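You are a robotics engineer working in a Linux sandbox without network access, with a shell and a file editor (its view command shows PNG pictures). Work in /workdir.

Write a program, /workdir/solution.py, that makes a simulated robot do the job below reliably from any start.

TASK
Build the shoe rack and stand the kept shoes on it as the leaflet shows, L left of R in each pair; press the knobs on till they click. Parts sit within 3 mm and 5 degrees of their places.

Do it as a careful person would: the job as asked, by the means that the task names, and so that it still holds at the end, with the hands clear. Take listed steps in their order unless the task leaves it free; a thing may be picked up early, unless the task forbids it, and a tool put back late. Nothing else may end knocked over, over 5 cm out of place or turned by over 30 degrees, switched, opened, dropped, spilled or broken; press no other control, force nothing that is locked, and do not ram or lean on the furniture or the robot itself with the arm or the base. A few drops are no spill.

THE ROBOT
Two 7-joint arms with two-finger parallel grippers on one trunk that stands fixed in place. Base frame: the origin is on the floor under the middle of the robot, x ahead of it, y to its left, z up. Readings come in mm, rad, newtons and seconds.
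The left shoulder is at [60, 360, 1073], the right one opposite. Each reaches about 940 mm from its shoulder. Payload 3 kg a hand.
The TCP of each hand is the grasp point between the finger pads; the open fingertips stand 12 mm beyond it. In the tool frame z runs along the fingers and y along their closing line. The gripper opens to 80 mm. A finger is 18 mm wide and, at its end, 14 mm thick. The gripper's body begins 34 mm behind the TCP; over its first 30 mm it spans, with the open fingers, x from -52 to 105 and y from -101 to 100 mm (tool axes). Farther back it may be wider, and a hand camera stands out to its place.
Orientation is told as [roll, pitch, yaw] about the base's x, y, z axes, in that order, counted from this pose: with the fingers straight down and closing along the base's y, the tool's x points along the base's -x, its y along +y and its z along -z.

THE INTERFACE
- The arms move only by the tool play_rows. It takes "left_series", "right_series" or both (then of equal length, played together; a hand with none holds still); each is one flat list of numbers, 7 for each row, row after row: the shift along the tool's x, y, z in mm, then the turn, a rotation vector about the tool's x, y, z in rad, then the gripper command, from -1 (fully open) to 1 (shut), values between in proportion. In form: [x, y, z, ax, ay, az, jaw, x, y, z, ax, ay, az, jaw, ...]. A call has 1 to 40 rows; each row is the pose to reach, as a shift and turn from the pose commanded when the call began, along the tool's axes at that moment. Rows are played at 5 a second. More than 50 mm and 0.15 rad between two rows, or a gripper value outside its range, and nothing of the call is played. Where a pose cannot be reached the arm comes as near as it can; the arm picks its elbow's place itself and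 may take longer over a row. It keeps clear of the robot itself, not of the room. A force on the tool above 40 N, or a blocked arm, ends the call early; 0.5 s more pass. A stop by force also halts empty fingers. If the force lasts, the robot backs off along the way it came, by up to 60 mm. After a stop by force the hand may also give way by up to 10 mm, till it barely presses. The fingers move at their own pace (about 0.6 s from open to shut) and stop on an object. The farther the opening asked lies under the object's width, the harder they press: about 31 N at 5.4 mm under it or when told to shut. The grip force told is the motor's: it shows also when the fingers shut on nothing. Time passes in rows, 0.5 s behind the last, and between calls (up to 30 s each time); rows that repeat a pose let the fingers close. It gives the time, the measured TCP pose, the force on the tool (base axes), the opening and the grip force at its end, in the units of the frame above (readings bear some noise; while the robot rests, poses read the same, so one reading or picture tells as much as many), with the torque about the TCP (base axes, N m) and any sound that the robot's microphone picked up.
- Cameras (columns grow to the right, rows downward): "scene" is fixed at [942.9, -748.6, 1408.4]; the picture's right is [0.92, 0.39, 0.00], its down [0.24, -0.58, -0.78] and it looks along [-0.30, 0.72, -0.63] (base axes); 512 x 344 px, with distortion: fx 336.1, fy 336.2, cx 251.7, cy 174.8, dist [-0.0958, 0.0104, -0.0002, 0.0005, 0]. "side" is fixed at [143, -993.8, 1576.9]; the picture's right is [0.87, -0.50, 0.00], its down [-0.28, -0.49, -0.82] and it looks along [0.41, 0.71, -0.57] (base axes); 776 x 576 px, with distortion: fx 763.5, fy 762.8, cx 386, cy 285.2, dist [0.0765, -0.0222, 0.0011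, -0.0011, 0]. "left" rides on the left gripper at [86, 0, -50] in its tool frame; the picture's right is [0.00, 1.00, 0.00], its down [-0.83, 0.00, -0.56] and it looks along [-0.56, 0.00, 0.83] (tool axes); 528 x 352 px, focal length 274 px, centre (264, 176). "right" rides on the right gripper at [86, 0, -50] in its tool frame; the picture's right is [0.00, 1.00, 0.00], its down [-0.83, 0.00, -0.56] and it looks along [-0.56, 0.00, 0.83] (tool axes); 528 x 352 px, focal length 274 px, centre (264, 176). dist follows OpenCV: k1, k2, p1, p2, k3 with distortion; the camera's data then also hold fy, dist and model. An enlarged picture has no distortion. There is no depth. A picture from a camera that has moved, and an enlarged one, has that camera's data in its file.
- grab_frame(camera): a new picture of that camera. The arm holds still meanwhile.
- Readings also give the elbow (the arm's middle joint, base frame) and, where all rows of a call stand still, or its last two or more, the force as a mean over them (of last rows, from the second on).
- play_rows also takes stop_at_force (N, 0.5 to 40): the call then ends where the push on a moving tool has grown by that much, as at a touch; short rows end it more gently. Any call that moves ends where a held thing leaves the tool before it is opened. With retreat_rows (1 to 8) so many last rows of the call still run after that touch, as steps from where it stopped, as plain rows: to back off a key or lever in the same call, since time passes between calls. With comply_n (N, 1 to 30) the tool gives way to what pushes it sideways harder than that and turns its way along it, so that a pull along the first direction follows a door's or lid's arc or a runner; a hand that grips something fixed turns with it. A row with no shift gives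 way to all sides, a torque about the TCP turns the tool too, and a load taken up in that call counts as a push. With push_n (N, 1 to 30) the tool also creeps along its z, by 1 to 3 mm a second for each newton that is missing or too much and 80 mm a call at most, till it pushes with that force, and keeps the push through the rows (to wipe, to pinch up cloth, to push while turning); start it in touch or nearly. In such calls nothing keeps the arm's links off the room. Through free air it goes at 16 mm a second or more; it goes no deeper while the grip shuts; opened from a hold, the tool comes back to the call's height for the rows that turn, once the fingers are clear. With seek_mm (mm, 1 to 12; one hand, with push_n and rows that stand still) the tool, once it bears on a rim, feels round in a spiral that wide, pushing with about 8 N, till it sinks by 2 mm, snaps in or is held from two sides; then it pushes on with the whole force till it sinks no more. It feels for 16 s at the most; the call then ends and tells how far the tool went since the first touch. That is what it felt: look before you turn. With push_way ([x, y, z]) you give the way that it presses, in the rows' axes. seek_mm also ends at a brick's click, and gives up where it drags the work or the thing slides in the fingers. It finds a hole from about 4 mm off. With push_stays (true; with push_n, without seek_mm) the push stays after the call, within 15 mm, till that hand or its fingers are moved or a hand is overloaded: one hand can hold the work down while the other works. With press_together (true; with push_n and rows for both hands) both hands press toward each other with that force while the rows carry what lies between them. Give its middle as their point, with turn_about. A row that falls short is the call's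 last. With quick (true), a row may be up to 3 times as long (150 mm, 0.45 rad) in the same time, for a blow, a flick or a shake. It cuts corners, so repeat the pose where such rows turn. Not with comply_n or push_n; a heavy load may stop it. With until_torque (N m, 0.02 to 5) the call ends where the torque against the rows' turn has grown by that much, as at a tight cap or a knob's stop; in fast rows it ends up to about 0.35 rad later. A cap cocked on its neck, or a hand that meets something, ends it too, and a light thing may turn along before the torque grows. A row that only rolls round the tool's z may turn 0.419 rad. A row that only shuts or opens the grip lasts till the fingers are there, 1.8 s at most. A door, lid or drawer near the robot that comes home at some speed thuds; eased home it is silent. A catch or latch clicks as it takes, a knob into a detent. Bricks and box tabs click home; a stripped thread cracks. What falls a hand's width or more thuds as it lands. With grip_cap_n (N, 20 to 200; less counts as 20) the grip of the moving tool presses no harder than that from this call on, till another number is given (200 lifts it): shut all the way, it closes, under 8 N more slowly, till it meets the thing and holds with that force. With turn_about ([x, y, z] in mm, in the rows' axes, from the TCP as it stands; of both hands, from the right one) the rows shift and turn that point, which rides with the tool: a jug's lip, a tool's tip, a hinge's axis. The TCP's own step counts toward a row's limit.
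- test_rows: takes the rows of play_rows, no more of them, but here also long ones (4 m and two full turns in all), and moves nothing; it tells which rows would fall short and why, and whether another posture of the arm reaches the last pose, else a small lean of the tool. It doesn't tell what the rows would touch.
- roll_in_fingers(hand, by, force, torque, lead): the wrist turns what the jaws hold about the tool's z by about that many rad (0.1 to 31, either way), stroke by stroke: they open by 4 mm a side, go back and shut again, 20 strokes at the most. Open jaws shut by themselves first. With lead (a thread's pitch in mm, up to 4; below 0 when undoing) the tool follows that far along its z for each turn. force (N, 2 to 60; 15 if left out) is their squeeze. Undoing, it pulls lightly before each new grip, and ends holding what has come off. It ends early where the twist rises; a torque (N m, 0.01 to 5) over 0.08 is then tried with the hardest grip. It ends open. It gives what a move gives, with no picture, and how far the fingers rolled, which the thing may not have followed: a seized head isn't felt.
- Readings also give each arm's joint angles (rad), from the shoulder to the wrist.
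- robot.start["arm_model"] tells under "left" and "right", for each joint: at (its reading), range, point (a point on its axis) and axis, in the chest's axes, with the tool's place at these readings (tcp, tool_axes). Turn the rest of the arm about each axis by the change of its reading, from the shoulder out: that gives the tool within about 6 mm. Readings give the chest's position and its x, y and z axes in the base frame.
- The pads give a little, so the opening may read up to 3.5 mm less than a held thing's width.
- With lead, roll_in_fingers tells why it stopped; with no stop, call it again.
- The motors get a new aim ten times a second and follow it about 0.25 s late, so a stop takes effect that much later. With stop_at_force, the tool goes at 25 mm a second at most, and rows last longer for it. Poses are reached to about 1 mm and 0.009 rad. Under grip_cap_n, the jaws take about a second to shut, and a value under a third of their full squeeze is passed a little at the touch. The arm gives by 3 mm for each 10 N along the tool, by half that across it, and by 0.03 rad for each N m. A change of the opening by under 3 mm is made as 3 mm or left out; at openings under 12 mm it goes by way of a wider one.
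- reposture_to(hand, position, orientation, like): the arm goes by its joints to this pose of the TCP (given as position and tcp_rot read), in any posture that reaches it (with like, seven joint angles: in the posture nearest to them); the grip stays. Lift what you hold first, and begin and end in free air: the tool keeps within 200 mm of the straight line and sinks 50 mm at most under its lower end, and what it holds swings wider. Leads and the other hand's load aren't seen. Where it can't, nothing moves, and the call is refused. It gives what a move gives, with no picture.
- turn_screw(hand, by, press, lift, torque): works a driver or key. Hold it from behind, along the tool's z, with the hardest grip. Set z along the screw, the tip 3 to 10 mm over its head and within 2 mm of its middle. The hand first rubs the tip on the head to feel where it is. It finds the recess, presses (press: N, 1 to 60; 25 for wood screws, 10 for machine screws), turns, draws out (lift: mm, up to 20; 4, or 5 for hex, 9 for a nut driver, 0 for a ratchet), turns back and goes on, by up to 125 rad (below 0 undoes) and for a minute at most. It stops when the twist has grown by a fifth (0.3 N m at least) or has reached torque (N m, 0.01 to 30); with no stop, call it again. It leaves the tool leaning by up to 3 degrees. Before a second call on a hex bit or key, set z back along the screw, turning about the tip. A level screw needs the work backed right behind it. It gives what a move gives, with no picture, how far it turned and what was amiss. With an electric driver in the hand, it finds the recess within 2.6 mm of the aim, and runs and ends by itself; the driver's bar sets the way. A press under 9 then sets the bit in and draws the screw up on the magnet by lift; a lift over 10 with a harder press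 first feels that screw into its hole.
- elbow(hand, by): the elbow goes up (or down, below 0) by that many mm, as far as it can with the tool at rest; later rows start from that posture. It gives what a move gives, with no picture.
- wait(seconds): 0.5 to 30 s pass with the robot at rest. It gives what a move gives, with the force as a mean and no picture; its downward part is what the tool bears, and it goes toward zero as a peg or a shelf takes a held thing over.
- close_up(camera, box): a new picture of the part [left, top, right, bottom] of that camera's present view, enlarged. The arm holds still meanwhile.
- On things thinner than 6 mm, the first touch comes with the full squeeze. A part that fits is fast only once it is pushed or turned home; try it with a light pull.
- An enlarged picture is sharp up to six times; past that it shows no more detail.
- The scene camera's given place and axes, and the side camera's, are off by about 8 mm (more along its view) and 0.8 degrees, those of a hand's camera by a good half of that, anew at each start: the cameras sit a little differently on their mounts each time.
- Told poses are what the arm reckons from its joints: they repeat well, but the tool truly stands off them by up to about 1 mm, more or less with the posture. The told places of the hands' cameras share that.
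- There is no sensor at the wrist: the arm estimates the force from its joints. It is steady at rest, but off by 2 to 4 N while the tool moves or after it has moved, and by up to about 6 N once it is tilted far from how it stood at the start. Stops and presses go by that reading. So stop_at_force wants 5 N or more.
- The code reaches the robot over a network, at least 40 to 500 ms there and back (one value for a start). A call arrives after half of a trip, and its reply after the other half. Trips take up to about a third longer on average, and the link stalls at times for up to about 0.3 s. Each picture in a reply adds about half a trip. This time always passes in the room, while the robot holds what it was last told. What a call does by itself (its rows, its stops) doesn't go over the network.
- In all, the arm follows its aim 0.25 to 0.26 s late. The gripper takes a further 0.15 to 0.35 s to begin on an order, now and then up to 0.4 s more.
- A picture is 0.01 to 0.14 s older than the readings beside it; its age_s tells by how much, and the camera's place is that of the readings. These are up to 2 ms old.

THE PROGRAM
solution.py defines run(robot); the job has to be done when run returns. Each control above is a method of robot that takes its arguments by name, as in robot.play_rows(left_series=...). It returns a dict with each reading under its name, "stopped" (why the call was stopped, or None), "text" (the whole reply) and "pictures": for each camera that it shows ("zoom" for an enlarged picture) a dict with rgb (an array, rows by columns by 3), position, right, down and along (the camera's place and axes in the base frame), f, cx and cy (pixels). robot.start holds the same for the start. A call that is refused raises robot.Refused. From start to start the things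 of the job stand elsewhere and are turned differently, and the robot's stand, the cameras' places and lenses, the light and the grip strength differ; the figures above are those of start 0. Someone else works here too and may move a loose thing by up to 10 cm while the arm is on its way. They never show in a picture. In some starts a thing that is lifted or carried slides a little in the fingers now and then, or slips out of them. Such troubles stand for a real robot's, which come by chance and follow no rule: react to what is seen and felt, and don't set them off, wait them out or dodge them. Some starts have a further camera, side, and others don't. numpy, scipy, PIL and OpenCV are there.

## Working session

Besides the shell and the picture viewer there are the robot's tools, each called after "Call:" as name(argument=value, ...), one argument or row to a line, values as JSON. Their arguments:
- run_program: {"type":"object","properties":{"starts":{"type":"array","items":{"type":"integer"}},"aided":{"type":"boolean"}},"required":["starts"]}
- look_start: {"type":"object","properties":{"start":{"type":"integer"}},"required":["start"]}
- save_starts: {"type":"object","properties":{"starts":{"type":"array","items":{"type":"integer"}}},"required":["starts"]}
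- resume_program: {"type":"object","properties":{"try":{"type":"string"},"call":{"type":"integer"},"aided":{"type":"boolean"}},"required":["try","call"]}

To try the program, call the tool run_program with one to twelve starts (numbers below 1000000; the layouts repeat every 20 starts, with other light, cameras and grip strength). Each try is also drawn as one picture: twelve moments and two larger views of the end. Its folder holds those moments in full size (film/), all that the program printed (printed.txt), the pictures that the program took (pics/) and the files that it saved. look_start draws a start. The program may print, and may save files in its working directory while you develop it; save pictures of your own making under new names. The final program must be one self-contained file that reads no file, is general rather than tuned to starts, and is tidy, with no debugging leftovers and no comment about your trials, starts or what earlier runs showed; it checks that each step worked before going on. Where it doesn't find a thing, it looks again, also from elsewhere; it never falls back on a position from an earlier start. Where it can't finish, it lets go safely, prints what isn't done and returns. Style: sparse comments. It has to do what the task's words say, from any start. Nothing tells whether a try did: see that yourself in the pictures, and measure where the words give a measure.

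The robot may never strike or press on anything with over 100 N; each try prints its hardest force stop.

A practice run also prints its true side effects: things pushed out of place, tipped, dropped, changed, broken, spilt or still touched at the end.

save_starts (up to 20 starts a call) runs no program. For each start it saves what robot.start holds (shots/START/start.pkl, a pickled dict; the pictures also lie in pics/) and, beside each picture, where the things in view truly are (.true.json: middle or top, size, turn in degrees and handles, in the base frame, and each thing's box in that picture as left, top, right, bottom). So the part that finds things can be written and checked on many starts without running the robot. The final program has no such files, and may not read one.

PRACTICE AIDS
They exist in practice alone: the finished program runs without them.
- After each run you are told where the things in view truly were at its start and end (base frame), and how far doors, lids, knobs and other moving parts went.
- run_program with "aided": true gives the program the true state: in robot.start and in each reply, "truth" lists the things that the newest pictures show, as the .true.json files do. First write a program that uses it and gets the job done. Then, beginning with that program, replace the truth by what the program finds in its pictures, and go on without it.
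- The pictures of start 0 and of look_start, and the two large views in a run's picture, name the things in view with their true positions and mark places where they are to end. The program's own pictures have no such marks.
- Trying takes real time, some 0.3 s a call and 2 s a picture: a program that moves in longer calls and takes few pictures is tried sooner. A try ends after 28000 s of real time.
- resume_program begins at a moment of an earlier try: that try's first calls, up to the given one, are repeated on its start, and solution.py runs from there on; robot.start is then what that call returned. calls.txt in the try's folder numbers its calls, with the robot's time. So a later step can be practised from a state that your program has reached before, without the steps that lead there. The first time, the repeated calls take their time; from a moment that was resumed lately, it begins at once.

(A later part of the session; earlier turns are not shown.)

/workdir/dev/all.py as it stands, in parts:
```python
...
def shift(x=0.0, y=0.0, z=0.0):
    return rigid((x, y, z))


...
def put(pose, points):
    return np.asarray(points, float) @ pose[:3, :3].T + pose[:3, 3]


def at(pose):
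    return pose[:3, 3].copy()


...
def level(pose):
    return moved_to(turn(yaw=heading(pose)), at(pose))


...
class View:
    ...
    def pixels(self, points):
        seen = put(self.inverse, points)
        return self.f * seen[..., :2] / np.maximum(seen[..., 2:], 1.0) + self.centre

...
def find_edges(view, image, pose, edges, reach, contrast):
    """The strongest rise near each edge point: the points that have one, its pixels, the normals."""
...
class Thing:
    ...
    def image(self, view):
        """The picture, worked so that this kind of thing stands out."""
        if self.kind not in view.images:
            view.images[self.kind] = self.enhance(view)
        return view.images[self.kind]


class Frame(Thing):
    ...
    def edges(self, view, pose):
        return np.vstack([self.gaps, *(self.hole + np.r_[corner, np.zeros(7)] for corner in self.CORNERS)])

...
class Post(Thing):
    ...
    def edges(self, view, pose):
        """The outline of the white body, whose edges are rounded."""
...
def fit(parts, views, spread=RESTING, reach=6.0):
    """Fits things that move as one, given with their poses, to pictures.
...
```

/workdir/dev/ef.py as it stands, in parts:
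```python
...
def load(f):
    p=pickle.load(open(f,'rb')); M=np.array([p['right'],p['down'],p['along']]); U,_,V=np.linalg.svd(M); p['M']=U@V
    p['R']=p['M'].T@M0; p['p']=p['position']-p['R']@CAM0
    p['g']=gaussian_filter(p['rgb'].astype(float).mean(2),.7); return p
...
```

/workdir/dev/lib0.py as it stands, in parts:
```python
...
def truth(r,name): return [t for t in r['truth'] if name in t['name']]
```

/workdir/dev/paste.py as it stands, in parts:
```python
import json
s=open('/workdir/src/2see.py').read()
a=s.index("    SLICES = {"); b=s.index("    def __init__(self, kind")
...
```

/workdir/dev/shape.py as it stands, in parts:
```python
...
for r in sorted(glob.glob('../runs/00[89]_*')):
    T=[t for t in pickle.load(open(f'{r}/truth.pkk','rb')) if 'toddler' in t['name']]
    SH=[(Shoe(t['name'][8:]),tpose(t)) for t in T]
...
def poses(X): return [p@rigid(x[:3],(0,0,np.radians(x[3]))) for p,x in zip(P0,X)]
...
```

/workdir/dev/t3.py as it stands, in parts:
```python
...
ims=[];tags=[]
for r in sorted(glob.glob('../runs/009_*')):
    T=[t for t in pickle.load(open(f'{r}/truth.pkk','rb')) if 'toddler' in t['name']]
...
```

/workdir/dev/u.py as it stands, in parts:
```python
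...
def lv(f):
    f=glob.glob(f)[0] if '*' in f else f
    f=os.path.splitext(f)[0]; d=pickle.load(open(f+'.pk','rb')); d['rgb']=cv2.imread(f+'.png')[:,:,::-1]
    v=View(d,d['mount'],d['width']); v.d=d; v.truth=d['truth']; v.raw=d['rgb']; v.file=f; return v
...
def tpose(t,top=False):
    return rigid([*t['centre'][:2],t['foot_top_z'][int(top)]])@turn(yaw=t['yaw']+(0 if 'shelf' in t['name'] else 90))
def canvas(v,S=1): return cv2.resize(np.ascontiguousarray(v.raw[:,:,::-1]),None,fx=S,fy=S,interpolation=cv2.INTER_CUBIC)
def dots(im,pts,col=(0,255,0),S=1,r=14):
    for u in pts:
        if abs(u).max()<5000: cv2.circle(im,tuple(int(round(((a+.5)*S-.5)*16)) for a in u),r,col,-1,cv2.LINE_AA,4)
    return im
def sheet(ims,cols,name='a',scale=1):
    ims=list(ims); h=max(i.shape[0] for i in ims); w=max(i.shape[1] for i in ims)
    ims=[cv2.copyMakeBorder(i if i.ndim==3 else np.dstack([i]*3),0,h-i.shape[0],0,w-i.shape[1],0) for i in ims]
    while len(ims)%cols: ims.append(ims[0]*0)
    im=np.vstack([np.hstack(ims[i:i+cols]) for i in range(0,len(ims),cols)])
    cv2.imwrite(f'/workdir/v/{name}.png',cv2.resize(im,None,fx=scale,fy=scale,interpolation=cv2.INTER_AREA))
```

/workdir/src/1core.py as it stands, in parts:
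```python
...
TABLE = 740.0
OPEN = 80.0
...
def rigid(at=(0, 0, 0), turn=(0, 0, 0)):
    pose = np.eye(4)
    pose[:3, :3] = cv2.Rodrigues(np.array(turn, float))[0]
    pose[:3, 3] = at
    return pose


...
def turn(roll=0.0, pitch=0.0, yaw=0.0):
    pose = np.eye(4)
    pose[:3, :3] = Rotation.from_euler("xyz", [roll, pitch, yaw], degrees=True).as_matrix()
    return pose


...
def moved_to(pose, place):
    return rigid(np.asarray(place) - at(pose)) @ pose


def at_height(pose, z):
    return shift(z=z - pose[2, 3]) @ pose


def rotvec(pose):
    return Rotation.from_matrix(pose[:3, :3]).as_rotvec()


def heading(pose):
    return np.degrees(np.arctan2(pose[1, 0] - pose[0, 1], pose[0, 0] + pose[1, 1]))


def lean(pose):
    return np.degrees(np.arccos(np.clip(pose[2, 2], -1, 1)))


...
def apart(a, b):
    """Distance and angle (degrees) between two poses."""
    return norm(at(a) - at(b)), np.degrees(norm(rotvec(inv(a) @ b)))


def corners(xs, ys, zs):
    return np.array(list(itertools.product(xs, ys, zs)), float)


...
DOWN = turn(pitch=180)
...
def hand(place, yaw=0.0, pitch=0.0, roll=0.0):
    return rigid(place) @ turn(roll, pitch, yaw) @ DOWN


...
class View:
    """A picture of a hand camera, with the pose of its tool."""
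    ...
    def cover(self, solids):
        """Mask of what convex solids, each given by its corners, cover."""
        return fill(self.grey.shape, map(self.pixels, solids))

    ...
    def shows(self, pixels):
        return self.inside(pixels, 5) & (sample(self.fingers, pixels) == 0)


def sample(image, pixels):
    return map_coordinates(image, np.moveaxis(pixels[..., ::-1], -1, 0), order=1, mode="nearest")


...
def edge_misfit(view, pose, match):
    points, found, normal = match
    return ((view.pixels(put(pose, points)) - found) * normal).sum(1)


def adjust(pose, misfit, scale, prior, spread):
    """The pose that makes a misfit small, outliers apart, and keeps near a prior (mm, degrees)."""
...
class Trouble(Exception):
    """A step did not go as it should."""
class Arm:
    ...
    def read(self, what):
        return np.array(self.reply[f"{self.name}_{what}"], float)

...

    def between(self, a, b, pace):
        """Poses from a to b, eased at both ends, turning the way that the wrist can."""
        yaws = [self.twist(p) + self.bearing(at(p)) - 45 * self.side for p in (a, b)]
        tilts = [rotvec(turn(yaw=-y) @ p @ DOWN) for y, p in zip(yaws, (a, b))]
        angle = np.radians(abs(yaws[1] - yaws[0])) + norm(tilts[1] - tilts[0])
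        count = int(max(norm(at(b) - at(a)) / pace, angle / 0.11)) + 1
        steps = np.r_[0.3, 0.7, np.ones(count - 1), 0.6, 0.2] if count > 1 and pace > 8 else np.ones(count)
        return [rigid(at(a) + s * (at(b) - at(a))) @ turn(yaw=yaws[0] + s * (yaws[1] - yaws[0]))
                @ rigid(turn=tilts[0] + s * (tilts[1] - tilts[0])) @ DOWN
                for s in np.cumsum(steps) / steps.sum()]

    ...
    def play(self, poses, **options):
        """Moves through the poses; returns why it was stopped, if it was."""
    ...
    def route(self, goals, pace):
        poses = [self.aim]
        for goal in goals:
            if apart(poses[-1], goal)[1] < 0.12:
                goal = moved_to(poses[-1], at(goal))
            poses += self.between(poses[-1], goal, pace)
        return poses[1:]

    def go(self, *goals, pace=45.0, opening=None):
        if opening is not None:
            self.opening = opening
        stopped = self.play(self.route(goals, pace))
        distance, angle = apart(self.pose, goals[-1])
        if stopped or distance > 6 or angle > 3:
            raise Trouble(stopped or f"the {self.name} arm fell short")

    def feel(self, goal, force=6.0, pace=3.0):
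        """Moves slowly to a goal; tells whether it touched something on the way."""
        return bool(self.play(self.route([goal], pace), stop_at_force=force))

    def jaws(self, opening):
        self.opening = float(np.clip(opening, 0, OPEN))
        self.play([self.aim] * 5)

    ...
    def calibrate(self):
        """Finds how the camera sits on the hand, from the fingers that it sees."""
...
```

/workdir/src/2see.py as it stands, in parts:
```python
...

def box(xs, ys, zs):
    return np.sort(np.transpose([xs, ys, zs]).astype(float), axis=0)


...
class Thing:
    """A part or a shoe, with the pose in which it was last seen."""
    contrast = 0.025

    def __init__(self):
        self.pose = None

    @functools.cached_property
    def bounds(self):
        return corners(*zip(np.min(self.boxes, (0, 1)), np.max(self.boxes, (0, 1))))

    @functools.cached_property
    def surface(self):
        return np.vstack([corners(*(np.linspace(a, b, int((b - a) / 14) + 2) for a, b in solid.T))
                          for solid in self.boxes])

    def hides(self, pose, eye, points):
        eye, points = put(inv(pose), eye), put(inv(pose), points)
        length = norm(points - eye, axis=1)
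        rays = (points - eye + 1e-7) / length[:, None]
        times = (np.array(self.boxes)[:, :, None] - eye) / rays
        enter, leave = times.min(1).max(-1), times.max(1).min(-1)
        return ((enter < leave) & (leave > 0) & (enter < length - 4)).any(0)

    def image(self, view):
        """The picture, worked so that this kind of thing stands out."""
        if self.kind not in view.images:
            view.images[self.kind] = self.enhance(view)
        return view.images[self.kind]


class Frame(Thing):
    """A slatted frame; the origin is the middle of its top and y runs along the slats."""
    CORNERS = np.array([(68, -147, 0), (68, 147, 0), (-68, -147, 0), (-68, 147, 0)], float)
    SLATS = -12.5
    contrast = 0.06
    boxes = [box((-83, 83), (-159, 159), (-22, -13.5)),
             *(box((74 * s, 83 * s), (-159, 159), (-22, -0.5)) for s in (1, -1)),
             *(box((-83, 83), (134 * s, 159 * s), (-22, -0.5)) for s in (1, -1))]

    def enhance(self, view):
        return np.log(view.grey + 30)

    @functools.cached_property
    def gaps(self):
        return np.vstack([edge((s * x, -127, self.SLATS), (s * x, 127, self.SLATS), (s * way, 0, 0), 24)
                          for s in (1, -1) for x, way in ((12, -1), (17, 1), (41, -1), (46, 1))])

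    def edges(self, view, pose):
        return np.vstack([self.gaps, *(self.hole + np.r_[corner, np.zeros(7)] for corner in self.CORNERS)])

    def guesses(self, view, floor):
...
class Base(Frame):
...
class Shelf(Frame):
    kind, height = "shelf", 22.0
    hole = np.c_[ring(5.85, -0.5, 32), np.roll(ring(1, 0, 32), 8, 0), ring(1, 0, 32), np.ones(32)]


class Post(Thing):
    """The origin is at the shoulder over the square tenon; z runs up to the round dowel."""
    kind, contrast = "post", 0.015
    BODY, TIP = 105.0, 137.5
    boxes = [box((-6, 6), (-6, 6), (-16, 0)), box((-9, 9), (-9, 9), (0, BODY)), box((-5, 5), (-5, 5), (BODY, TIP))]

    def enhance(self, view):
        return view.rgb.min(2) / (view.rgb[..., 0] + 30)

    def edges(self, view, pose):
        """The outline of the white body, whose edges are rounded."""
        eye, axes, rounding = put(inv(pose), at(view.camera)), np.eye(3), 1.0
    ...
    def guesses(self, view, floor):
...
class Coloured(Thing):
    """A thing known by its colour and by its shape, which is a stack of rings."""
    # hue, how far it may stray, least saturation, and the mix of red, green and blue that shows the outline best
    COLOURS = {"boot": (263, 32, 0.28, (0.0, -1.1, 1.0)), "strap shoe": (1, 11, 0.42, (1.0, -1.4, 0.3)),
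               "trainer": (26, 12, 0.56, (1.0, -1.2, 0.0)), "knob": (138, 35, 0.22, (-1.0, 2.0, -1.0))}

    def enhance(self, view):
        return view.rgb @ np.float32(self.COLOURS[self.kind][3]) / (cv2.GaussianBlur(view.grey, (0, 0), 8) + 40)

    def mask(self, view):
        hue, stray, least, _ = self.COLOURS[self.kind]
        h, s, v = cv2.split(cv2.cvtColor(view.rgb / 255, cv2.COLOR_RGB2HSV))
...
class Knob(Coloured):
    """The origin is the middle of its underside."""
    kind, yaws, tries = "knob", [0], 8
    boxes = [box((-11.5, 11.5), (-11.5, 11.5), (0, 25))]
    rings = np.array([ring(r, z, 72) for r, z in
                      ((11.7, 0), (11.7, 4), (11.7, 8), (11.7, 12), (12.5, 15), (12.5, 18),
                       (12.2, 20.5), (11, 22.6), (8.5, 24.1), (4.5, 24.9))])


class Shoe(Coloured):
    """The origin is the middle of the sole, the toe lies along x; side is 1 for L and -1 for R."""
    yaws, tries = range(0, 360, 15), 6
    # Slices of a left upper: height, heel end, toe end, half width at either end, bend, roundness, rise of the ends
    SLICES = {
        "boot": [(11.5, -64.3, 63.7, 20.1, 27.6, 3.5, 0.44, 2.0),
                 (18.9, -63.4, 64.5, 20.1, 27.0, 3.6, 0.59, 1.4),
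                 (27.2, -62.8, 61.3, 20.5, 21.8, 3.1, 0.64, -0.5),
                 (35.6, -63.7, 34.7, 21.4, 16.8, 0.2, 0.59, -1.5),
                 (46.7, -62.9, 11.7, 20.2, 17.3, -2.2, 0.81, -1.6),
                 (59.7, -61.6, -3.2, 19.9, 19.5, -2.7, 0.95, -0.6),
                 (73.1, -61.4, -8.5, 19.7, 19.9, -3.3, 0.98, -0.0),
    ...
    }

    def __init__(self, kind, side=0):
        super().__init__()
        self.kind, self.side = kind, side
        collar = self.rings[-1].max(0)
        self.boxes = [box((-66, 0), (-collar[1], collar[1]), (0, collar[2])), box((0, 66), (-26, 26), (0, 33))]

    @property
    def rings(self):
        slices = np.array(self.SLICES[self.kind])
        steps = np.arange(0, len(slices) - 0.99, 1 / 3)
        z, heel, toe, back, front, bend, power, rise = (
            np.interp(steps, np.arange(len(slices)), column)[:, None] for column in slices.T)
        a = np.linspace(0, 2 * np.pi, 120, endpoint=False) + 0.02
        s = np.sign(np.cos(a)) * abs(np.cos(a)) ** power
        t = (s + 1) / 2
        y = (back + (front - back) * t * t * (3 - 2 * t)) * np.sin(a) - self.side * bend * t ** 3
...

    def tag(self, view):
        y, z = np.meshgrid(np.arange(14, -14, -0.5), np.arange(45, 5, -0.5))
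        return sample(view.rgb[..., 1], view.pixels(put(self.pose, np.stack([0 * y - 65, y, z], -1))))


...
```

View /workdir/v/b.png

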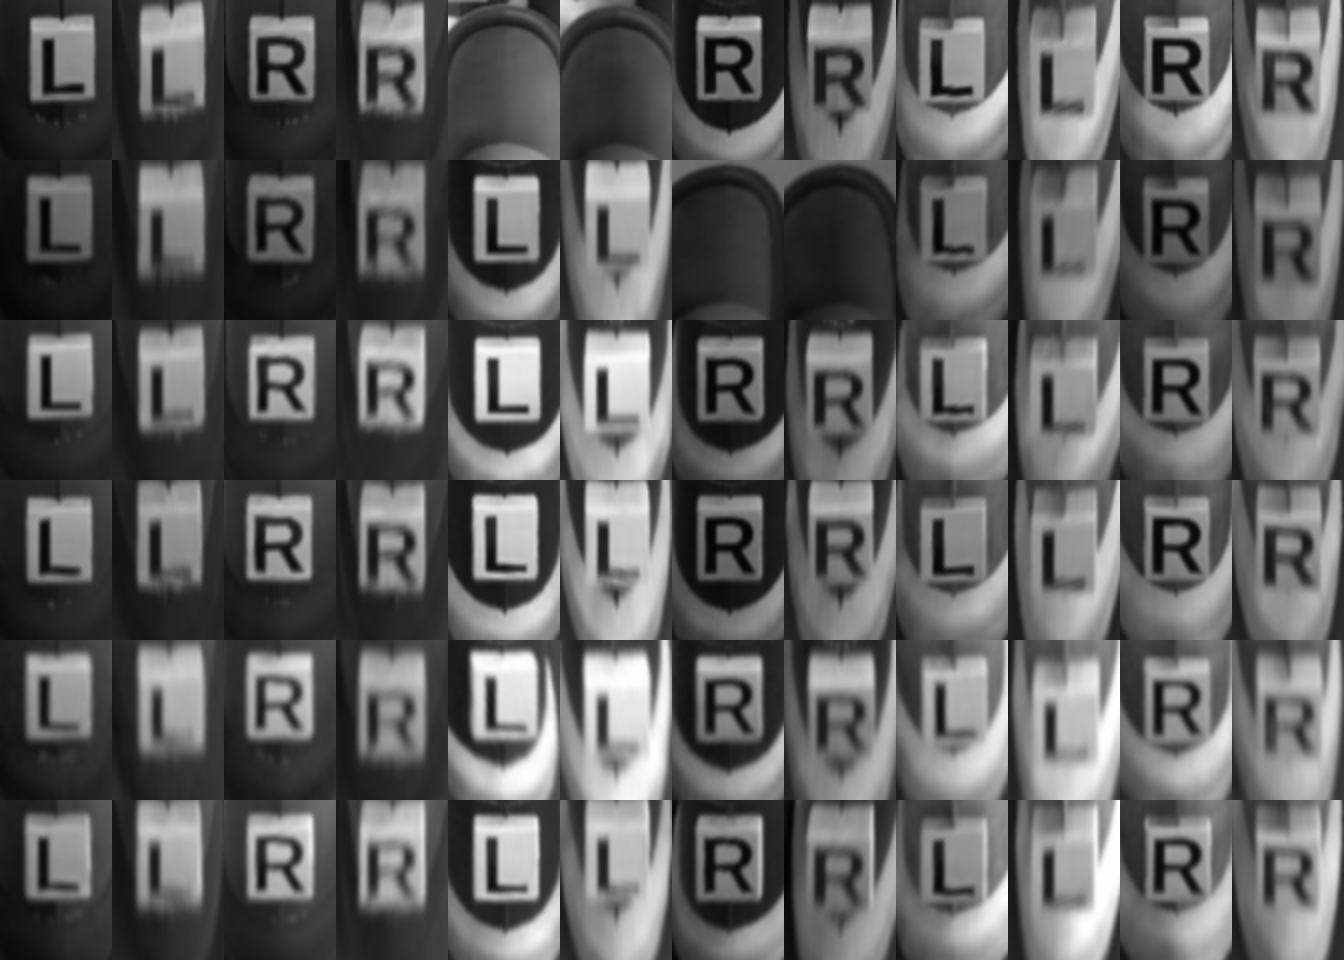

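```bash
cd /workdir/dev && cat > t4.py <<'E'
from u import *
ims=[]
for r in sorted(glob.glob('../runs/009_*')):
    T=pickle.load(open(f'{r}/truth.pkk','rb'))
    for C,n in((Knob,'knob'),(Post,'post')):
        t=[t for t in T if t['name'].endswith(n)][0]; p0=level(tpose(t))@shift(z=16*(n=='post')); o=[]
        for tag in('v001*','v*Ls1',f'v*{n}A',f'v*{n}B'):
            v=lv(f'{r}/{tag}.png'); s=C(); p,sh=fit({s:p0},[v]); d=at(p)-at(p0); o.append(f'[{d[0]:.1f} {d[1]:.1f} {d[2]:.1f} s{sh:.2f}]')
        print(r[-2:],n,*o)
        e=s.edges(v,p); ims.append(dots(dots(canvas(v),v.pixels(put(p,e[:,:3])),r=20),find_edges(v,s.image(v),p,e,6,s.contrast)[1],(0,0,255),r=14)[:,132:396])
sheet(ims,6)
E
python t4.py
```

```text
20 knob [-0.0 0.4 -0.0 s0.94] [0.9 -1.3 -0.0 s1.00] [0.1 -0.9 -0.0 s0.99] [-0.0 -0.9 -0.1 s0.99]
20 post [-0.7 -0.6 0.0 s0.88] [0.1 -2.5 0.1 s0.94] [-0.3 -1.0 0.0 s0.90] [-0.3 -1.0 0.0 s0.90]
22 knob [-2.0 -0.1 -0.0 s0.72] [-1.4 -0.7 -0.0 s1.00] [-1.8 0.3 -0.1 s0.99] [-1.7 0.3 -0.1 s1.00]
22 post [-2.4 -0.2 0.0 s0.90] [-1.3 -1.4 0.2 s0.92] [-1.7 -0.1 0.0 s0.90] [-1.4 0.1 0.1 s0.90]
29 knob [2.0 -0.9 -0.0 s0.86] [1.6 -0.7 -0.0 s1.00] [0.8 -0.2 -0.1 s1.00] [0.8 0.2 -0.1 s1.00]
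29 post [1.4 -0.6 0.0 s0.94] [1.2 -1.0 0.0 s0.94] [1.4 -0.1 0.1 s0.91] [1.3 0.3 0.0 s0.91]
31 knob [-0.9 -0.2 -0.0 s0.96] [-0.8 -1.3 -0.0 s1.00] [-0.9 -0.6 -0.1 s0.99] [-0.8 -0.6 -0.1 s0.99]
31 post [-0.4 0.7 0.1 s0.89] [-0.5 -2.1 0.2 s0.61] [-0.6 -0.4 0.2 s0.91] [-0.4 -0.4 0.1 s0.91]
37 knob [0.0 0.0 0.0 s0.00] [-0.2 -1.1 -0.0 s1.00] [-0.6 0.3 -0.1 s1.00] [-0.9 -0.2 -0.1 s1.00]
37 post [-0.2 -0.2 0.0 s1.00] [-0.6 -0.9 0.1 s0.94] [-0.5 0.5 0.0 s0.86] [-0.4 0.1 0.0 s0.90]
39 knob [-1.4 0.1 -0.0 s0.98] [-0.3 -1.1 -0.0 s1.00] [-1.0 -0.1 -0.1 s0.99] [-0.8 -0.1 -0.1 s0.98]
39 post [-1.5 0.0 0.2 s0.92] [-0.1 -1.6 0.1 s0.94] [-1.1 -0.1 0.0 s0.85] [-0.4 0.4 0.1 s0.90]
```

View /workdir/v/a.png

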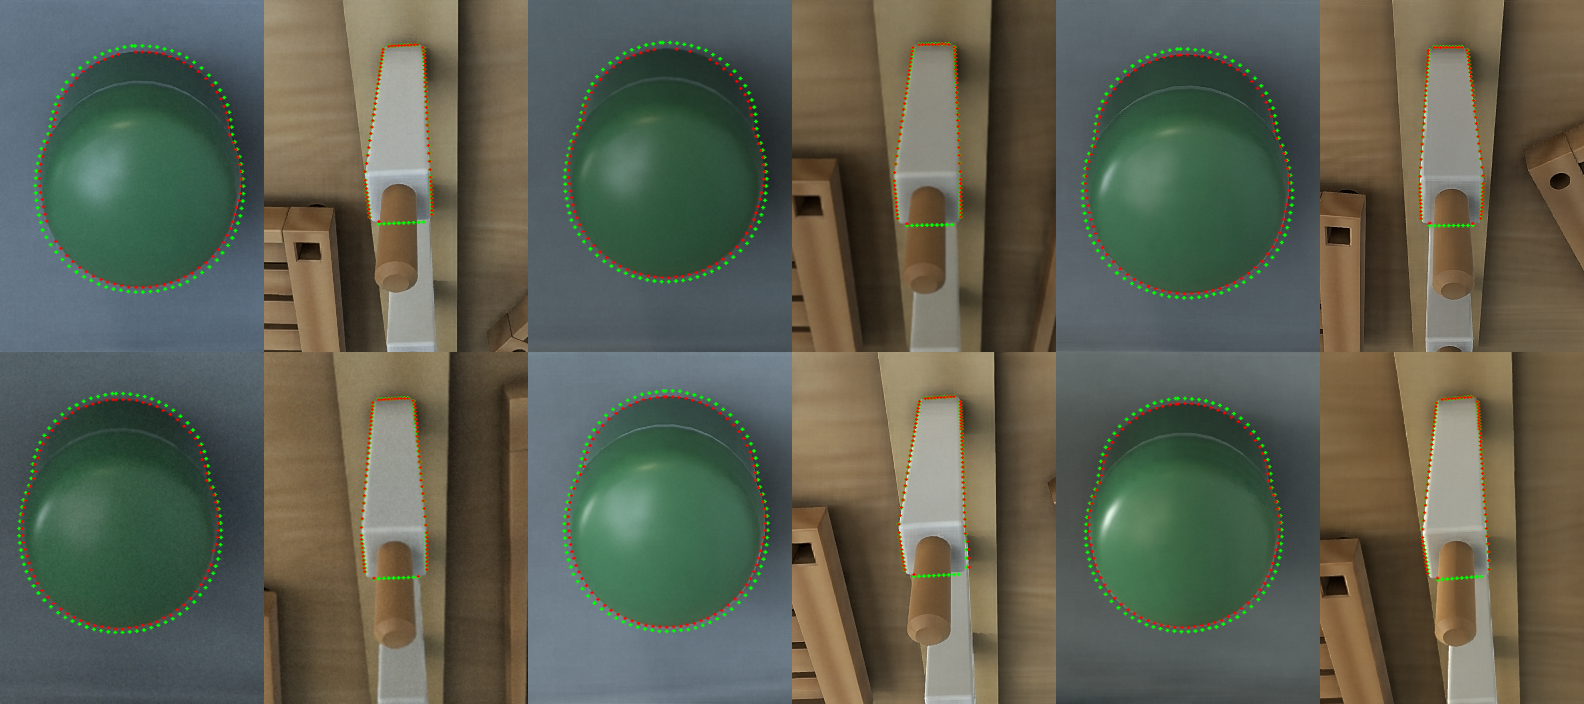

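```bash
cd /workdir && python - <<'E'
s=open('src/2see.py').read()
s=s.replace('''((11.7, 0), (11.7, 4), (11.7, 8), (11.7, 12), (12.5, 15), (12.5, 18),
                       (12.2, 20.5), (11, 22.6), (8.5, 24.1), (4.5, 24.9))''','''((11.2, 0), (11.2, 4), (11.2, 8), (11.2, 12), (12.1, 14.5), (12.1, 17.5),
                       (11.6, 20.2), (10.4, 22.3), (8.0, 23.9), (4.3, 24.8))''')
s=s.replace('''    """A part or a shoe, with the pose in which it was last seen."""
    contrast = 0.025

    def __init__(self):
        self.pose = None
''','''    """A part or a shoe, with the pose in which it was last seen.

    grip is where the fingers take it, in one of the directions grip_yaws, and width what they then read.
    It looks the same when turned by one of its spins, and sinks by its entry when it is fitted.
    """
    contrast, least_share = 0.025, 0.7
    spins, entry = [0], 0.0

    def __init__(self):
        self.pose = None

    def __str__(self):
        return self.kind
''')
s=s.replace('''    contrast = 0.06
''','''    contrast, floor = 0.06, TABLE
''')
s=s.replace('''    kind, height = "shelf", 22.0
''','''    kind, height = "shelf", 22.0
    grip, grip_yaws, width, spins, entry = (-79, 0, 1), [-90], 10.0, [0, 180], 32.5
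''')
s=s.replace('''    kind, contrast = "post", 0.015
''','''    kind, contrast, floor = "post", 0.015, TABLE + 22
    grip, grip_yaws, width, spins, entry = (0, 0, 107), [0], 17.5, range(0, 360, 90), 16.0
''')
s=s.replace('''    kind, yaws, tries = "knob", [0], 8
''','''    kind, yaws, tries = "knob", [0], 8
    grip, grip_yaws, width, spins, entry = (0, 0, 20), [0], 23.5, range(0, 360, 30), 10.0
''')
s=s.replace('''a stack of rings."""
''','''a stack of rings."""
    floor = TABLE + 4
''')
s=s.replace('''    yaws, tries = range(0, 360, 15), 6
''','''    yaws, tries, least_share = range(0, 360, 15), 4, 0.5
    GRIPS = {"boot": ((-35, 0, 78), [90, -90], 56.0), "strap shoe": ((-25, 0, 38), [0, 180], 37.0),
             "trainer": ((-27, 0, 42), [0, 180], 36.0)}
''')
s=s.replace('''        self.kind, self.side = kind, side
''','''        self.kind, self.side = kind, side
        self.grip, self.grip_yaws, self.width = self.GRIPS[kind]
''')
s=s.replace('''    @property
    def rings(self):''','''    def __str__(self):
        return f"{self.kind} {'L' if self.side > 0 else 'R'}"

    @property
    def rings(self):''')
a=s.index("    def tag(self, view):")
s=s[:a]+'''    def read_tag(self, view, pose):
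        """How much more the letter on the heel looks like an L than an R; 0 where none is seen."""
        y, z = np.meshgrid(np.arange(11, -11, -0.5), np.arange(40, 16, -0.5))
        pixels = view.pixels(put(pose, np.stack([0 * y - 66.5, y, z], -1)))
        eye = put(inv(pose), at(view.camera)) - [-66.5, 0, 28]
        if eye[0] > -0.3 * norm(eye) or not view.shows(pixels).all():
            return 0.0
        scores = []
        for stroke in self.LETTERS:
            letter = cv2.polylines(np.ones((34, 28), np.float32), [np.int32(stroke)], False, 0, 2)
            scores.append(cv2.matchTemplate(sample(view.rgb[..., 1], pixels), cv2.GaussianBlur(letter, (0, 0), 1),
                                            cv2.TM_CCOEFF_NORMED).max())
        return scores[0] - scores[1] if max(scores) > 0.6 else 0.0

    def measure(self, views, pose, spread=RESTING):
        """Also settles which foot it is for, by its shape and its tag."""
        fits = {}
        for self.side in (1, -1):
            fits[self.side] = super().measure(views, pose, spread)
        best = max(fits.values(), key=lambda result: result[1])[0]
        self.side = 1 if fits[1][1] - fits[-1][1] + sum(self.read_tag(view, best) for view in views) > 0 else -1
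        return fits[self.side]


def fit(prior, parts, views, spread, reach=8.0):
    """Fits things that move as one, each given with its place in a frame, to pictures.

    Returns the frame's pose and the share of the edges in sight that were found there.
    """
    pose = prior
    for reach in (reach, 0.7 * reach, 0.3 * reach, 1.2):
        matches, shown = [], 0
        for view, (thing, offset) in itertools.product(views, parts.items()):
            edges = thing.edges(view, pose @ offset)
            edges = edges[view.shows(view.pixels(put(pose @ offset, edges[:, :3])))]
            for other, place in {**view.scene, **{part: pose @ parts[part] for part in parts}}.items():
                if len(edges) and (other is not thing or isinstance(thing, Frame)):
                    edges = edges[~other.hides(place, at(view.camera), put(pose @ offset, edges[:, :3]))]
            if len(edges):
                scale = view.scale(put(pose @ offset, edges[:, :3].mean(0)))
                found = find_edges(view, thing.image(view), pose @ offset, edges,
                                   max(reach * scale, 2.5), thing.contrast)
                matches.append((view, offset, found, np.clip(scale, 1.0, 4.0)))
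                shown += len(edges)
        if sum(len(found[0]) for _, _, found, _ in matches) < 10:
            return prior, 0.0

        def misfit(trial):
            return np.concatenate([edge_misfit(view, trial @ offset, found) / scale
                                   for view, offset, found, scale in matches])

        pose = adjust(pose, misfit, reach / 3, prior, spread)
    return pose, (abs(misfit(pose)) < 1).sum() / shown
'''
s=s.replace('''    # Slices of a left''','''    LETTERS = [[(6, 4), (6, 29), (24, 29)],
               [(5, 30), (5, 5), (18, 5), (22, 8), (22, 14), (18, 18), (5, 18), (16, 18), (23, 30)]]
    # Slices of a left''')
s=s.replace('''def box(xs''','''# How far a fit may stray from what is expected: mm along x, y, z and degrees about them
RESTING = (20, 20, 0.3, 0.1, 0.1, 15)


def box(xs''')
s=s.replace('''        return view.images[self.kind]
''','''        return view.images[self.kind]

    def measure(self, views, pose, spread=RESTING):
        return fit(pose, {self: np.eye(4)}, views, spread)

    def holds(self, pitch):
        """The poses of a tool that holds it, in its own frame."""
        return [turn(yaw=spin) @ hand(self.grip, yaw, pitch) for spin in self.spins for yaw in self.grip_yaws]


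class Hand(Thing):
    """A gripper with its camera, in the tool frame."""

    def __init__(self, opening):
        super().__init__()
        self.boxes = [box((-22, 22), (-101, 101), (-100, -34)), box((-52, -21), (-25, 25), (-90, -40)),
                      box((72, 113), (-25, 25), (-80, -36)), box((20, 90), (-10, 10), (-105, -55)),
                      box((-55, 50), (-55, 55), (-200, -90))]
        for side, (inner, outer, z) in itertools.product((1, -1), (
                (0, 14, (2, 12)), (0, 17, (-5, 2)), (8, 22, (-12, -5)), (12, 28, (-34, -12)))):
            self.boxes.append(box((-9, 9), side * (opening / 2 + np.array([inner, outer])), z))
''')
s=s.replace('''    def image(self, view):''','''    def gap(self, pose, points):
        """Its distance from the nearest of the points, or from the table."""
        solids, local = np.array(self.boxes), put(inv(pose), points)
        local = local[((local > self.bounds[0] - 30) & (local < self.bounds[-1] + 30)).all(1)]
        outside = np.maximum(solids[:, :1] - local, local - solids[:, 1:]).max(-1)
        lowest = (solids * pose[2, :3]).min(1).sum(1).min() + pose[2, 3]
        return min(outside.min(initial=30), lowest - TABLE - 4)

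    def image(self, view):''')
open('src/2see.py','w').write(s)
s=open('src/1core.py').read()
s=s.replace('''    def between(self''','''    def within_reach(self, pose):
        """The pose, shifted along the arm if it lies too far out or too near."""
        out = (at(pose) - self.shoulder) * [1, 1, 0]
        by = max(330 - norm(out), 0) - 1.1 * max(self.stretch(pose) - 708, 0)
        return rigid(by * out / norm(out)) @ pose

    def between(self''')
s=s.replace('''        stopped = self.play(self.route(goals, pace))
''','''        poses = self.route(goals, pace)
        stopped = self.play(poses + poses[-1:] * 2)
''')
open('src/1core.py','w').write(s)
E
cat > src/3job.py <<'E'


# ---------------------------------------------------------------- the job

TOP = Post.BODY + Shelf.height
APPROACH, RELEASE = 16.0, 7.0
IN_HAND = (4, 0.3, 2, 0.5, 4, 1)
Plan = collections.namedtuple("Plan", "arm hold spin")


def leaflet():
    """The things in the leaflet's order, each with its place counted from the top of the base."""
    def shoes(kind, y, z):
        return [(Shoe(kind, side), shift(0, y + 31.5 * side, z + Frame.SLATS)) for side in (1, -1)]

    return [*shoes("boot", 0, 0),
            *((Post(), rigid(corner)) for corner in Frame.CORNERS),
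            (Shelf(), shift(z=TOP)),
            *((Knob(), rigid(corner) @ shift(z=TOP + 0.5)) for corner in Frame.CORNERS),
            *shoes("strap shoe", 67, TOP),
            *shoes("trainer", -67, TOP)]


class Job:
    def __init__(self, robot):
        self.robot = robot
        self.arms = self.left, self.right = Arm(robot, "left"), Arm(robot, "right")
        self.base = Base()
        self.places = dict(leaflet())
        self.built = {self.base: np.eye(4)}
        self.loose = []
        self.held = self.holder = None

    # ------------------------------------------------------------ moving about

    def scene(self):
        things = [*self.built, *self.loose]
        return {thing: thing.pose for thing in things if thing.pose is not None and thing is not self.held}

    def obstacles(self, but=None):
        return np.vstack([np.zeros((0, 3)), *(put(pose, thing.surface)
                                              for thing, pose in self.scene().items() if thing is not but)])

    def travel(self, arm, goal, opening=None):
        """Takes the hand up, over everything and down to a goal, or as near as it reaches."""
        points, solids = self.obstacles(), {Hand(OPEN if opening else arm.width): np.eye(4)}
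        if arm is self.holder:
            solids[self.held] = self.in_hand
        goal = arm.within_reach(goal)
        hang = max(-put(goal @ offset, solid.bounds)[:, 2].min() + goal[2, 3] for solid, offset in solids.items())
        height = max(arm.aim[2, 3], goal[2, 3])
        if norm((at(goal) - at(arm.aim))[:2]) > 60:
            height = max(height, TABLE + 110 + hang)
        while True:
            up, over = (arm.within_reach(at_height(pose, height)) for pose in (arm.aim, goal))
            gaps = [min(solid.gap(pose @ offset, points) for solid, offset in solids.items())
                    for pose in arm.between(up, over, 20)]
            if min(gaps) > 14 or height > 1080:
                break
            height += 15
        way = [pose for pose, end in ((up, arm.aim), (over, goal)) if apart(pose, end)[0] > 2]
        arm.go(*way, goal, pace=30 if arm is self.holder else 45, opening=opening)

    def park(self, arm):
        rest = hand((400, 390 if arm is self.left else -500, 1080))
        if apart(arm.aim, rest)[0] > 30:
            self.travel(arm, rest)

    def make_way(self, arm):
        self.park(self.right if arm is self.left else self.left)

    # ------------------------------------------------------------ looking

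    def look(self, arm, points=None, margin=0.12):
        view = arm.look(points, margin)
        view.scene = self.scene()
        view.scene.update({Hand(other.width): other.pose for other in self.arms if other is not arm})
        if self.held:
            view.scene[self.held] = self.holder.pose @ self.in_hand
        return view

    def notice(self, arm, view, like):
        """Renews what is known of the loose things of one kind, as far as the picture shows."""
        def middle(thing, pose):
            return view.pixels(put(pose, thing.bounds.mean(0))[None])

        stale = [thing for thing in self.loose if thing.kind == like.kind and view.shows(middle(thing, thing.pose))[0]]
        self.loose = [thing for thing in self.loose if thing not in stale]
        view.scene = {thing: pose for thing, pose in view.scene.items() if thing not in stale}
        for guess in like.guesses(view, like.floor):
            taken = view.cover(put(pose, thing.bounds) for thing, pose in self.scene().items() if thing.kind == like.kind)
            if sample(taken, middle(like, guess))[0]:
                continue
            thing = copy.copy(like)
            closer = self.look(arm, put(guess, like.bounds), 0.05) if isinstance(like, (Shoe, Frame)) else view
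            thing.pose, share = thing.measure([closer], guess)
            if share > thing.least_share:
                self.loose.append(thing)

    def lookouts(self, like):
        """Where to look for a kind of thing: beside the base, then all over the table."""
        if self.base.pose is not None:
            x, y, _ = at(self.base.pose)
            yield {Shoe: (self.right, hand((x - 150, y - 310, 1080), 0, 10)),
                   Post: (self.left, hand((x - 110, y + 90, 1080), 30, 5)),
                   Shelf: (self.left, hand((x - 140, y + 370, 1100), 0, 10)),
                   Knob: (self.left, hand((x - 200, y + 30, 1040), 0, 10)),
                   Base: (self.left, hand((x - 120, y + 30, 1100), 0, 10))}[type(like)]
        for y, x in itertools.product((170, 400, -80, -400), (520, 400, 680)):
            yield self.left if y > 0 else self.right, hand((x, y, 1100), 0, 10)

    def search(self, like):
        """Takes pictures from one lookout after the other."""
        for arm, pose in self.lookouts(like):
            self.make_way(arm)
            self.travel(arm, pose, None if arm is self.holder else OPEN)
            yield arm, self.look(arm)

    def measure_rack(self, views, prior=None, spread=(20, 20, 1, 0.15, 0.15, 10), reach=8.0):
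        pose, share = fit(level(at_height(self.base.pose, TABLE + Base.height)) if prior is None else prior,
                          self.built, views, spread, reach)
        if share > Base.least_share:
            for thing, place in self.built.items():
                thing.pose = pose @ place
        return share > Base.least_share

    def spot_rack(self, arm, view):
        """Finds the rack in a picture, wherever it stands now."""
        if self.base.pose is not None and self.measure_rack([view]):
            return True
        frame, place = [part for part in self.built.items() if isinstance(part[0], Frame)][-1]
        for guess in frame.guesses(view, TABLE + Base.height + place[2, 3] - frame.height):
            closer = self.look(arm, put(guess, frame.bounds), 0.03)
            seen, share = frame.measure([closer], guess, (20, 20, 15, 0.1, 0.1, 10))
            if share > 0.6 and abs(seen[2, 3] - guess[2, 3]) < 6 and self.measure_rack([closer], guess @ inv(place)):
                return True
        return False

    def find_rack(self):
        if not any(self.spot_rack(arm, view) for arm, view in self.search(self.base)):
            raise Trouble("the rack's base is not in sight")

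    def watch_rack(self, arm):
        """Looks down on the rack to see where it stands now."""
        for back in (40, 130):
            self.travel(arm, at_height(level(self.base.pose) @ hand((-back, 0, 0)), 1060))
            if self.spot_rack(arm, self.look(arm)):
                return
        self.find_rack()
        self.make_way(arm)

    def find(self, wanted):
        """Gives a thing of the leaflet the pose of the nearest loose one of its kind."""
        kinds = [Shoe(kind) for kind in Shoe.GRIPS] if isinstance(wanted, Shoe) else [wanted]
        for arm, view in self.search(wanted):
            for like in kinds:
                self.notice(arm, view, like)
            found = [thing for thing in self.loose if str(thing) == str(wanted)]
            if found:
                goal = put(self.base.pose, at(self.places[wanted]))
                nearest = min(found, key=lambda thing: thing.pose[0, 3] if isinstance(thing, Post)
                              else abs(thing.pose[1, 3] - goal[1]))
                self.loose[self.loose.index(nearest)] = wanted
                wanted.pose = nearest.pose
                return
        raise Trouble(f"no {wanted} is in sight")

    # ------------------------------------------------------------ choosing a grip

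    def plan(self, thing, goal, arms=None):
        """The easiest grip that reaches both the thing and its goal, clear of all else."""
        def strain(arm, pose):
            stretch, twist = arm.stretch(shift(z=40) @ pose if pose[2, 3] > 860 else pose), abs(arm.twist(pose))
            if stretch > 705 or twist > 150:
                return np.inf
            return max(stretch - 670, 0) / 2 + stretch / 40 + max(twist - 60, 0) / 8 + twist / 50

        options = []
        for arm, pitch in itertools.product(arms or self.arms, (0, -7, -14, -20, 10)):
            for hold in thing.holds(pitch):
                cost = strain(arm, thing.pose @ hold) + abs(pitch)
                if cost < np.inf:
                    options += [(cost + strain(arm, goal @ turn(yaw=spin) @ hold), Plan(arm, hold, turn(yaw=spin)))
                                for spin in thing.spins]
        points = self.obstacles(but=thing)
        wide, narrow = Hand(thing.width + APPROACH), Hand(thing.width + RELEASE)
        for cost, plan in sorted(options, key=lambda option: option[0]):
            if (cost < np.inf and wide.gap(thing.pose @ plan.hold, points) > 1
                    and narrow.gap(goal @ plan.spin @ plan.hold, points) > 0):
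                return plan
        return None

    # ------------------------------------------------------------ taking

    def lose(self, thing, why):
        self.loose.remove(thing)
        thing.pose = None
        raise Trouble(why)

    def take(self, thing, plan):
        arm, hold, _ = plan
        name, views = str(thing), []
        self.make_way(arm)
        clear = put(thing.pose, thing.bounds)[:, 2].max() - (thing.pose @ hold)[2, 3] + 30
        for back, up in ((70, 70), (0, 0)):
            grasp = level(thing.pose) @ hold
            self.travel(arm, rigid(back * level(grasp @ DOWN)[:3, 0] * -1 + [0, 0, clear + up]) @ grasp,
                        None if views else OPEN)
            views.append(self.look(arm, put(thing.pose, thing.bounds), 0.1))
            seen = copy.copy(thing)
            views[-1].scene.pop(thing)
            pose, share = seen.measure(views, level(thing.pose))
            if share < thing.least_share or str(seen) != name:
                self.lose(thing, f"the {name} is not where it was")
            thing.pose = moved_to(thing.pose, at(pose)) if isinstance(thing, Knob) else level(pose)
        grasp = thing.pose @ hold
        arm.jaws(thing.width + APPROACH)
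        arm.go(shift(z=clear - 10) @ grasp, pace=15)
        if arm.feel(grasp, 8, 5) and arm.pose[2, 3] > grasp[2, 3] + 3:
            arm.go(shift(z=clear) @ grasp)
            self.lose(thing, f"the fingers met something over the {name}")
        arm.jaws(0)
        if abs(arm.width - thing.width) > 5:
            arm.jaws(thing.width + APPROACH)
            arm.go(shift(z=clear) @ grasp)
            self.lose(thing, f"the fingers missed the {name}")
        self.held, self.holder, self.in_hand = thing, arm, inv(arm.pose) @ thing.pose
        self.in_hand[1, 3] = inv(hold)[1, 3]
        self.measure_held()
        arm.go(shift(z=30) @ arm.aim, pace=8)

    def measure_held(self, views=None, spread=IN_HAND):
        """Sees how the held thing sits in the fingers now."""
        arm, thing = self.holder, self.held
        views = views or [self.look(arm, put(arm.pose @ self.in_hand, thing.bounds), 0.15)]
        tool, share = fit(arm.pose, {thing: self.in_hand}, views, spread)
        if isinstance(thing, Shoe):
            return
        if share < 0.3:
            raise Trouble(f"the {thing} does not sit in the fingers as it should")
        self.in_hand = inv(arm.pose) @ tool @ self.in_hand

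    def let_go(self):
        arm, thing = self.holder, self.held
        thing.pose = arm.pose @ self.in_hand
        self.held = self.holder = None
        arm.jaws(thing.width + RELEASE)
        arm.go(arm.within_reach(shift(z=55) @ arm.aim), pace=15)

    # ------------------------------------------------------------ fitting

    def tool_for(self, place, above=0.0):
        """The tool pose that has the held thing so far above a place on the rack."""
        return shift(z=above) @ level(self.base.pose @ place) @ inv(self.in_hand)

    def lower(self, place, force):
        """Lowers the held thing till it bears; returns how far it then stands above its place."""
        arm, seat = self.holder, self.tool_for(place)
        arm.feel(at_height(arm.aim, seat[2, 3] - 3), force)
        return arm.pose[2, 3] - seat[2, 3]

    def line_up(self, place):
        """Brings a post over its socket, or a knob over its dowel."""
        arm, thing = self.holder, self.held
        self.watch_rack(arm)
        self.travel(arm, self.tool_for(place, thing.entry + 25))
        view = self.look(arm, put(self.base.pose @ place, corners((-22, 22), (-22, 22), (0, 10))))
        self.measure_held()
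        view.scene[thing] = arm.pose @ self.in_hand
        self.measure_rack([view], self.base.pose, (2, 2, 0.2, 0.02, 0.02, 0.1), 3.0)
        arm.go(self.tool_for(place, thing.entry + 3), pace=12)

    def fit_post(self, place):
        self.line_up(place)
        if self.lower(place, 8) > 2.5:
            self.holder.go(shift(z=25) @ self.holder.aim, pace=8)
            raise Trouble("the post did not go into its socket")
        self.let_go()

    def fit_knob(self, place):
        arm = self.holder
        self.line_up(place)
        self.lower(place, 8)
        arm.play([arm.aim] * 10, push_n=25, push_way=(-arm.aim[2, :3]).tolist())
        if not arm.reply.get("heard"):
            arm.go(shift(z=25) @ arm.aim, pace=8)
            raise Trouble("the knob did not click")
        self.let_go()

    def fit_shelf(self, place):
        arm, shelf = self.holder, self.held
        high = shelf.entry + 35
        beside = self.tool_for(shift(-70, 230) @ place, high) @ self.in_hand
        self.travel(arm, moved_to(arm.aim @ self.in_hand, at(beside)) @ inv(self.in_hand))
        self.travel(arm, beside @ inv(self.in_hand))
        self.travel(self.right, at_height(level(self.base.pose) @ hand((0, -195, 0), 90), 1100), OPEN)

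        def corner_views(pose, heights):
            return [self.look(self.right, put(pose, corner + corners((-25, 25), (-25, 25), heights)))
                    for corner in Frame.CORNERS[:3]]

        if not self.spot_rack(self.right, self.look(self.right)):
            raise Trouble("the rack is not where it was")
        self.measure_rack(corner_views(self.base.pose, (0, Post.TIP)))
        for above in (high, shelf.entry + 8):
            arm.go(self.tool_for(place, above), pace=25)
            self.measure_held([self.look(self.right), *corner_views(self.base.pose @ shift(z=TOP + above), [0])],
                              (4, 2, 2, 2, 2, 1))
        arm.go(self.tool_for(place, shelf.entry + 3), pace=8)
        self.look(self.right)
        if self.lower(place, 8) > 3:
            arm.go(self.tool_for(place, high), pace=8)
            raise Trouble("the shelf did not go down on the posts")
        self.look(self.right)
        self.let_go()
        self.park(self.right)

    def stand_shoe(self, place):
        arm = self.holder
        self.watch_rack(arm)
        self.travel(arm, self.tool_for(place, 30))
        self.measure_held()
        arm.go(self.tool_for(place, 16), pace=10)
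        if self.lower(place, 5) > 5:
            arm.go(self.tool_for(place, 30), pace=8)
            raise Trouble("the shoe met something over its place")
        self.let_go()

    def inspect(self, arm, thing):
        """Looks whether a thing sits in its place; if so, it counts as part of the rack."""
        place = self.places[thing]
        self.travel(arm, at_height(level(self.base.pose) @ hand((-40, place[1, 3] / 2, 0)), thing.pose[2, 3] + 190), OPEN)
        view = self.look(arm)
        if not self.spot_rack(arm, view):
            self.watch_rack(arm)
        goal = self.base.pose @ place
        closer = self.look(arm, put(goal, thing.bounds))
        thing.pose, share = fit(goal, {thing: np.eye(4)}, [closer], RESTING if isinstance(thing, Shoe) else (2, 2, 5, 2, 2, 3))
        distance, angle = apart(thing.pose, goal)
        if share < thing.least_share or distance > 2.5 or angle > 3:
            print("off", thing, share, distance, angle)
        self.loose.remove(thing)
        self.built[thing] = place

    def install(self, thing):
        place = self.places[thing]
        if self.held is None:
            if thing.pose is None:
                self.find(thing)
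            self.way = self.plan(thing, self.base.pose @ place)
            if self.way is None:
                raise Trouble(f"no grip takes the {thing} to its place")
            self.take(thing, self.way)
        arm = self.holder
        fitting = {Post: self.fit_post, Shelf: self.fit_shelf, Knob: self.fit_knob, Shoe: self.stand_shoe}
        fitting[type(thing)](place @ self.way.spin)
        self.inspect(arm, thing)

    def run(self):
        for arm in self.arms:
            arm.go(hand((520, 230 * arm.side, 1100), 0, 10))
            arm.calibrate()
        if not self.spot_rack(self.left, self.look(self.left)):
            self.find_rack()
        for thing in self.places:
            for attempt in range(3):
                try:
                    self.install(thing)
                    break
                except Trouble as trouble:
                    print(trouble)
                    if self.held and abs(self.holder.width - self.held.width) > 6:
                        return
            else:
                return


def run(robot):
    Job(robot).run()
E
cat > dev/dbg.py <<'E'


# DEBUG
import pickle as _pk, sys as _sys, builtins as _bi
np.set_printoptions(precision=1,suppress=True,linewidth=170)
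_N=[0]; _TR=[None]; _SPY=[None]; _JOB=[None]; _LOG=open('log.txt','w')
def _log(*a): _bi.print(f'{_SPY[0].n:4d}',*a,file=_LOG,flush=True)
def print(*a): _log('PRINT',*a); _bi.print(*a)
def _who(d=2):
    f=_sys._getframe(d); o=[]
    while f and len(o)<2:
        n=f.f_code.co_name
        if not n.startswith(('<','_')) and n not in('look','measure','install','run','play','call'): o.append(n)
        f=f.f_back
    return '-'.join(o[::-1])
def _sc(d): return [(str(t) if not isinstance(t,Hand) else 'hand',p) for t,p in d.items()]
_vi=View.__init__
def _vinit(self,picture,mount,width):
    _vi(self,picture,mount,width); _N[0]+=1; self.n=_N[0]; tag=_who()
    d={k:v for k,v in picture.items() if k!='rgb'}; d.update(mount=mount,width=width,truth=_TR[0]); self.truth=_TR[0]
    _pk.dump(d,open(f'v{_N[0]:03d}_{tag}.pk','wb')); cv2.imwrite(f'v{_N[0]:03d}_{tag}.png',np.asarray(picture['rgb'])[:,:,::-1])
View.__init__=_vinit
_fit=fit; _FITS=[]
def _cmp(thing,pose,views):
    c=put(pose,thing.bounds.mean(0)*[0,0,1]); T=[t for v in views[-1:] for t in v.truth or [] if t['name'].endswith(thing.kind)]
    if not T: return ''
    t=min(T,key=lambda t:norm(c-t['centre'])); per={'post':90,'knob':1e-3,'base':180,'shelf':180}.get(thing.kind,360)
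    a=(heading(pose)-t['yaw']-(0 if thing.kind=='shelf' else 90)+per/2)%per-per/2
    dz=pose[2,3]-t['foot_top_z'][0] if isinstance(thing,Shoe) else c[2]-t['centre'][2]-(6 if thing.kind=='base' else 0)
    return f"err {(c-t['centre'])[:2]} z {dz:.1f} yaw {a:.1f} tilt {lean(pose):.1f}/{t['tilt']}"
def fit(prior,parts,views,spread,*a,**k):
    p,s=_fit(prior,parts,views,spread,*a,**k); t=next(iter(parts)); d=inv(prior)@p
    _FITS.append(dict(who=_who(),prior=prior,parts=_sc(parts),views=[(v.n,_sc(v.scene)) for v in views],spread=spread,a=a,k=k,pose=p,share=s))
    _log(f'fit{len(_FITS)-1}',_who(),t,[v.n for v in views],f's{s:.2f}',at(d),np.degrees(rotvec(d)),_cmp(t,p@parts[t],views))
    return p,s
class _Spy:
    def __init__(s,r): s._r=r; s.start=r.start; s.Refused=r.Refused; s.n=0; _TR[0]=r.start.get('truth'); _SPY[0]=s
    def __getattr__(s,k):
        def call(**kw):
            r=getattr(s._r,k)(**kw); s.n+=1
            if r.get('pictures'): _TR[0]=r.get('truth')
            if k=='play_rows':
                n='left' if 'left_series' in kw else 'right'; w=_who()
                if r['stopped'] or r.get('heard') or len(kw)>1 or (w.endswith('jaws') and kw[n+'_series'][-1]>.9):
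                    _log(w,n,r[n+'_position'],np.degrees(r[n+'_tcp_rot']).round(),'F',r[n+'_wrist_force'],'w',r[n+'_gripper_width'],r[n+'_finger_force'],(r['stopped'] or '')[:90],r.get('heard') or '',f"t{r['time_s']:.0f}")
            return r
        return call
_run=run
def run(robot):
    try: _run(_Spy(robot))
    finally: _pk.dump(_FITS,open('fits.pkk','wb'))
E
cat > dev/mk.sh <<'E'
#!/bin/sh
cd /workdir; cat src/[0-9]*.py > solution.py; for f in "$@"; do cat dev/$f.py >> solution.py; done; python -m py_compile solution.py && rm -rf __pycache__
E
chmod +x dev/mk.sh; dev/mk.sh dbg
```

```text
(no output)
```

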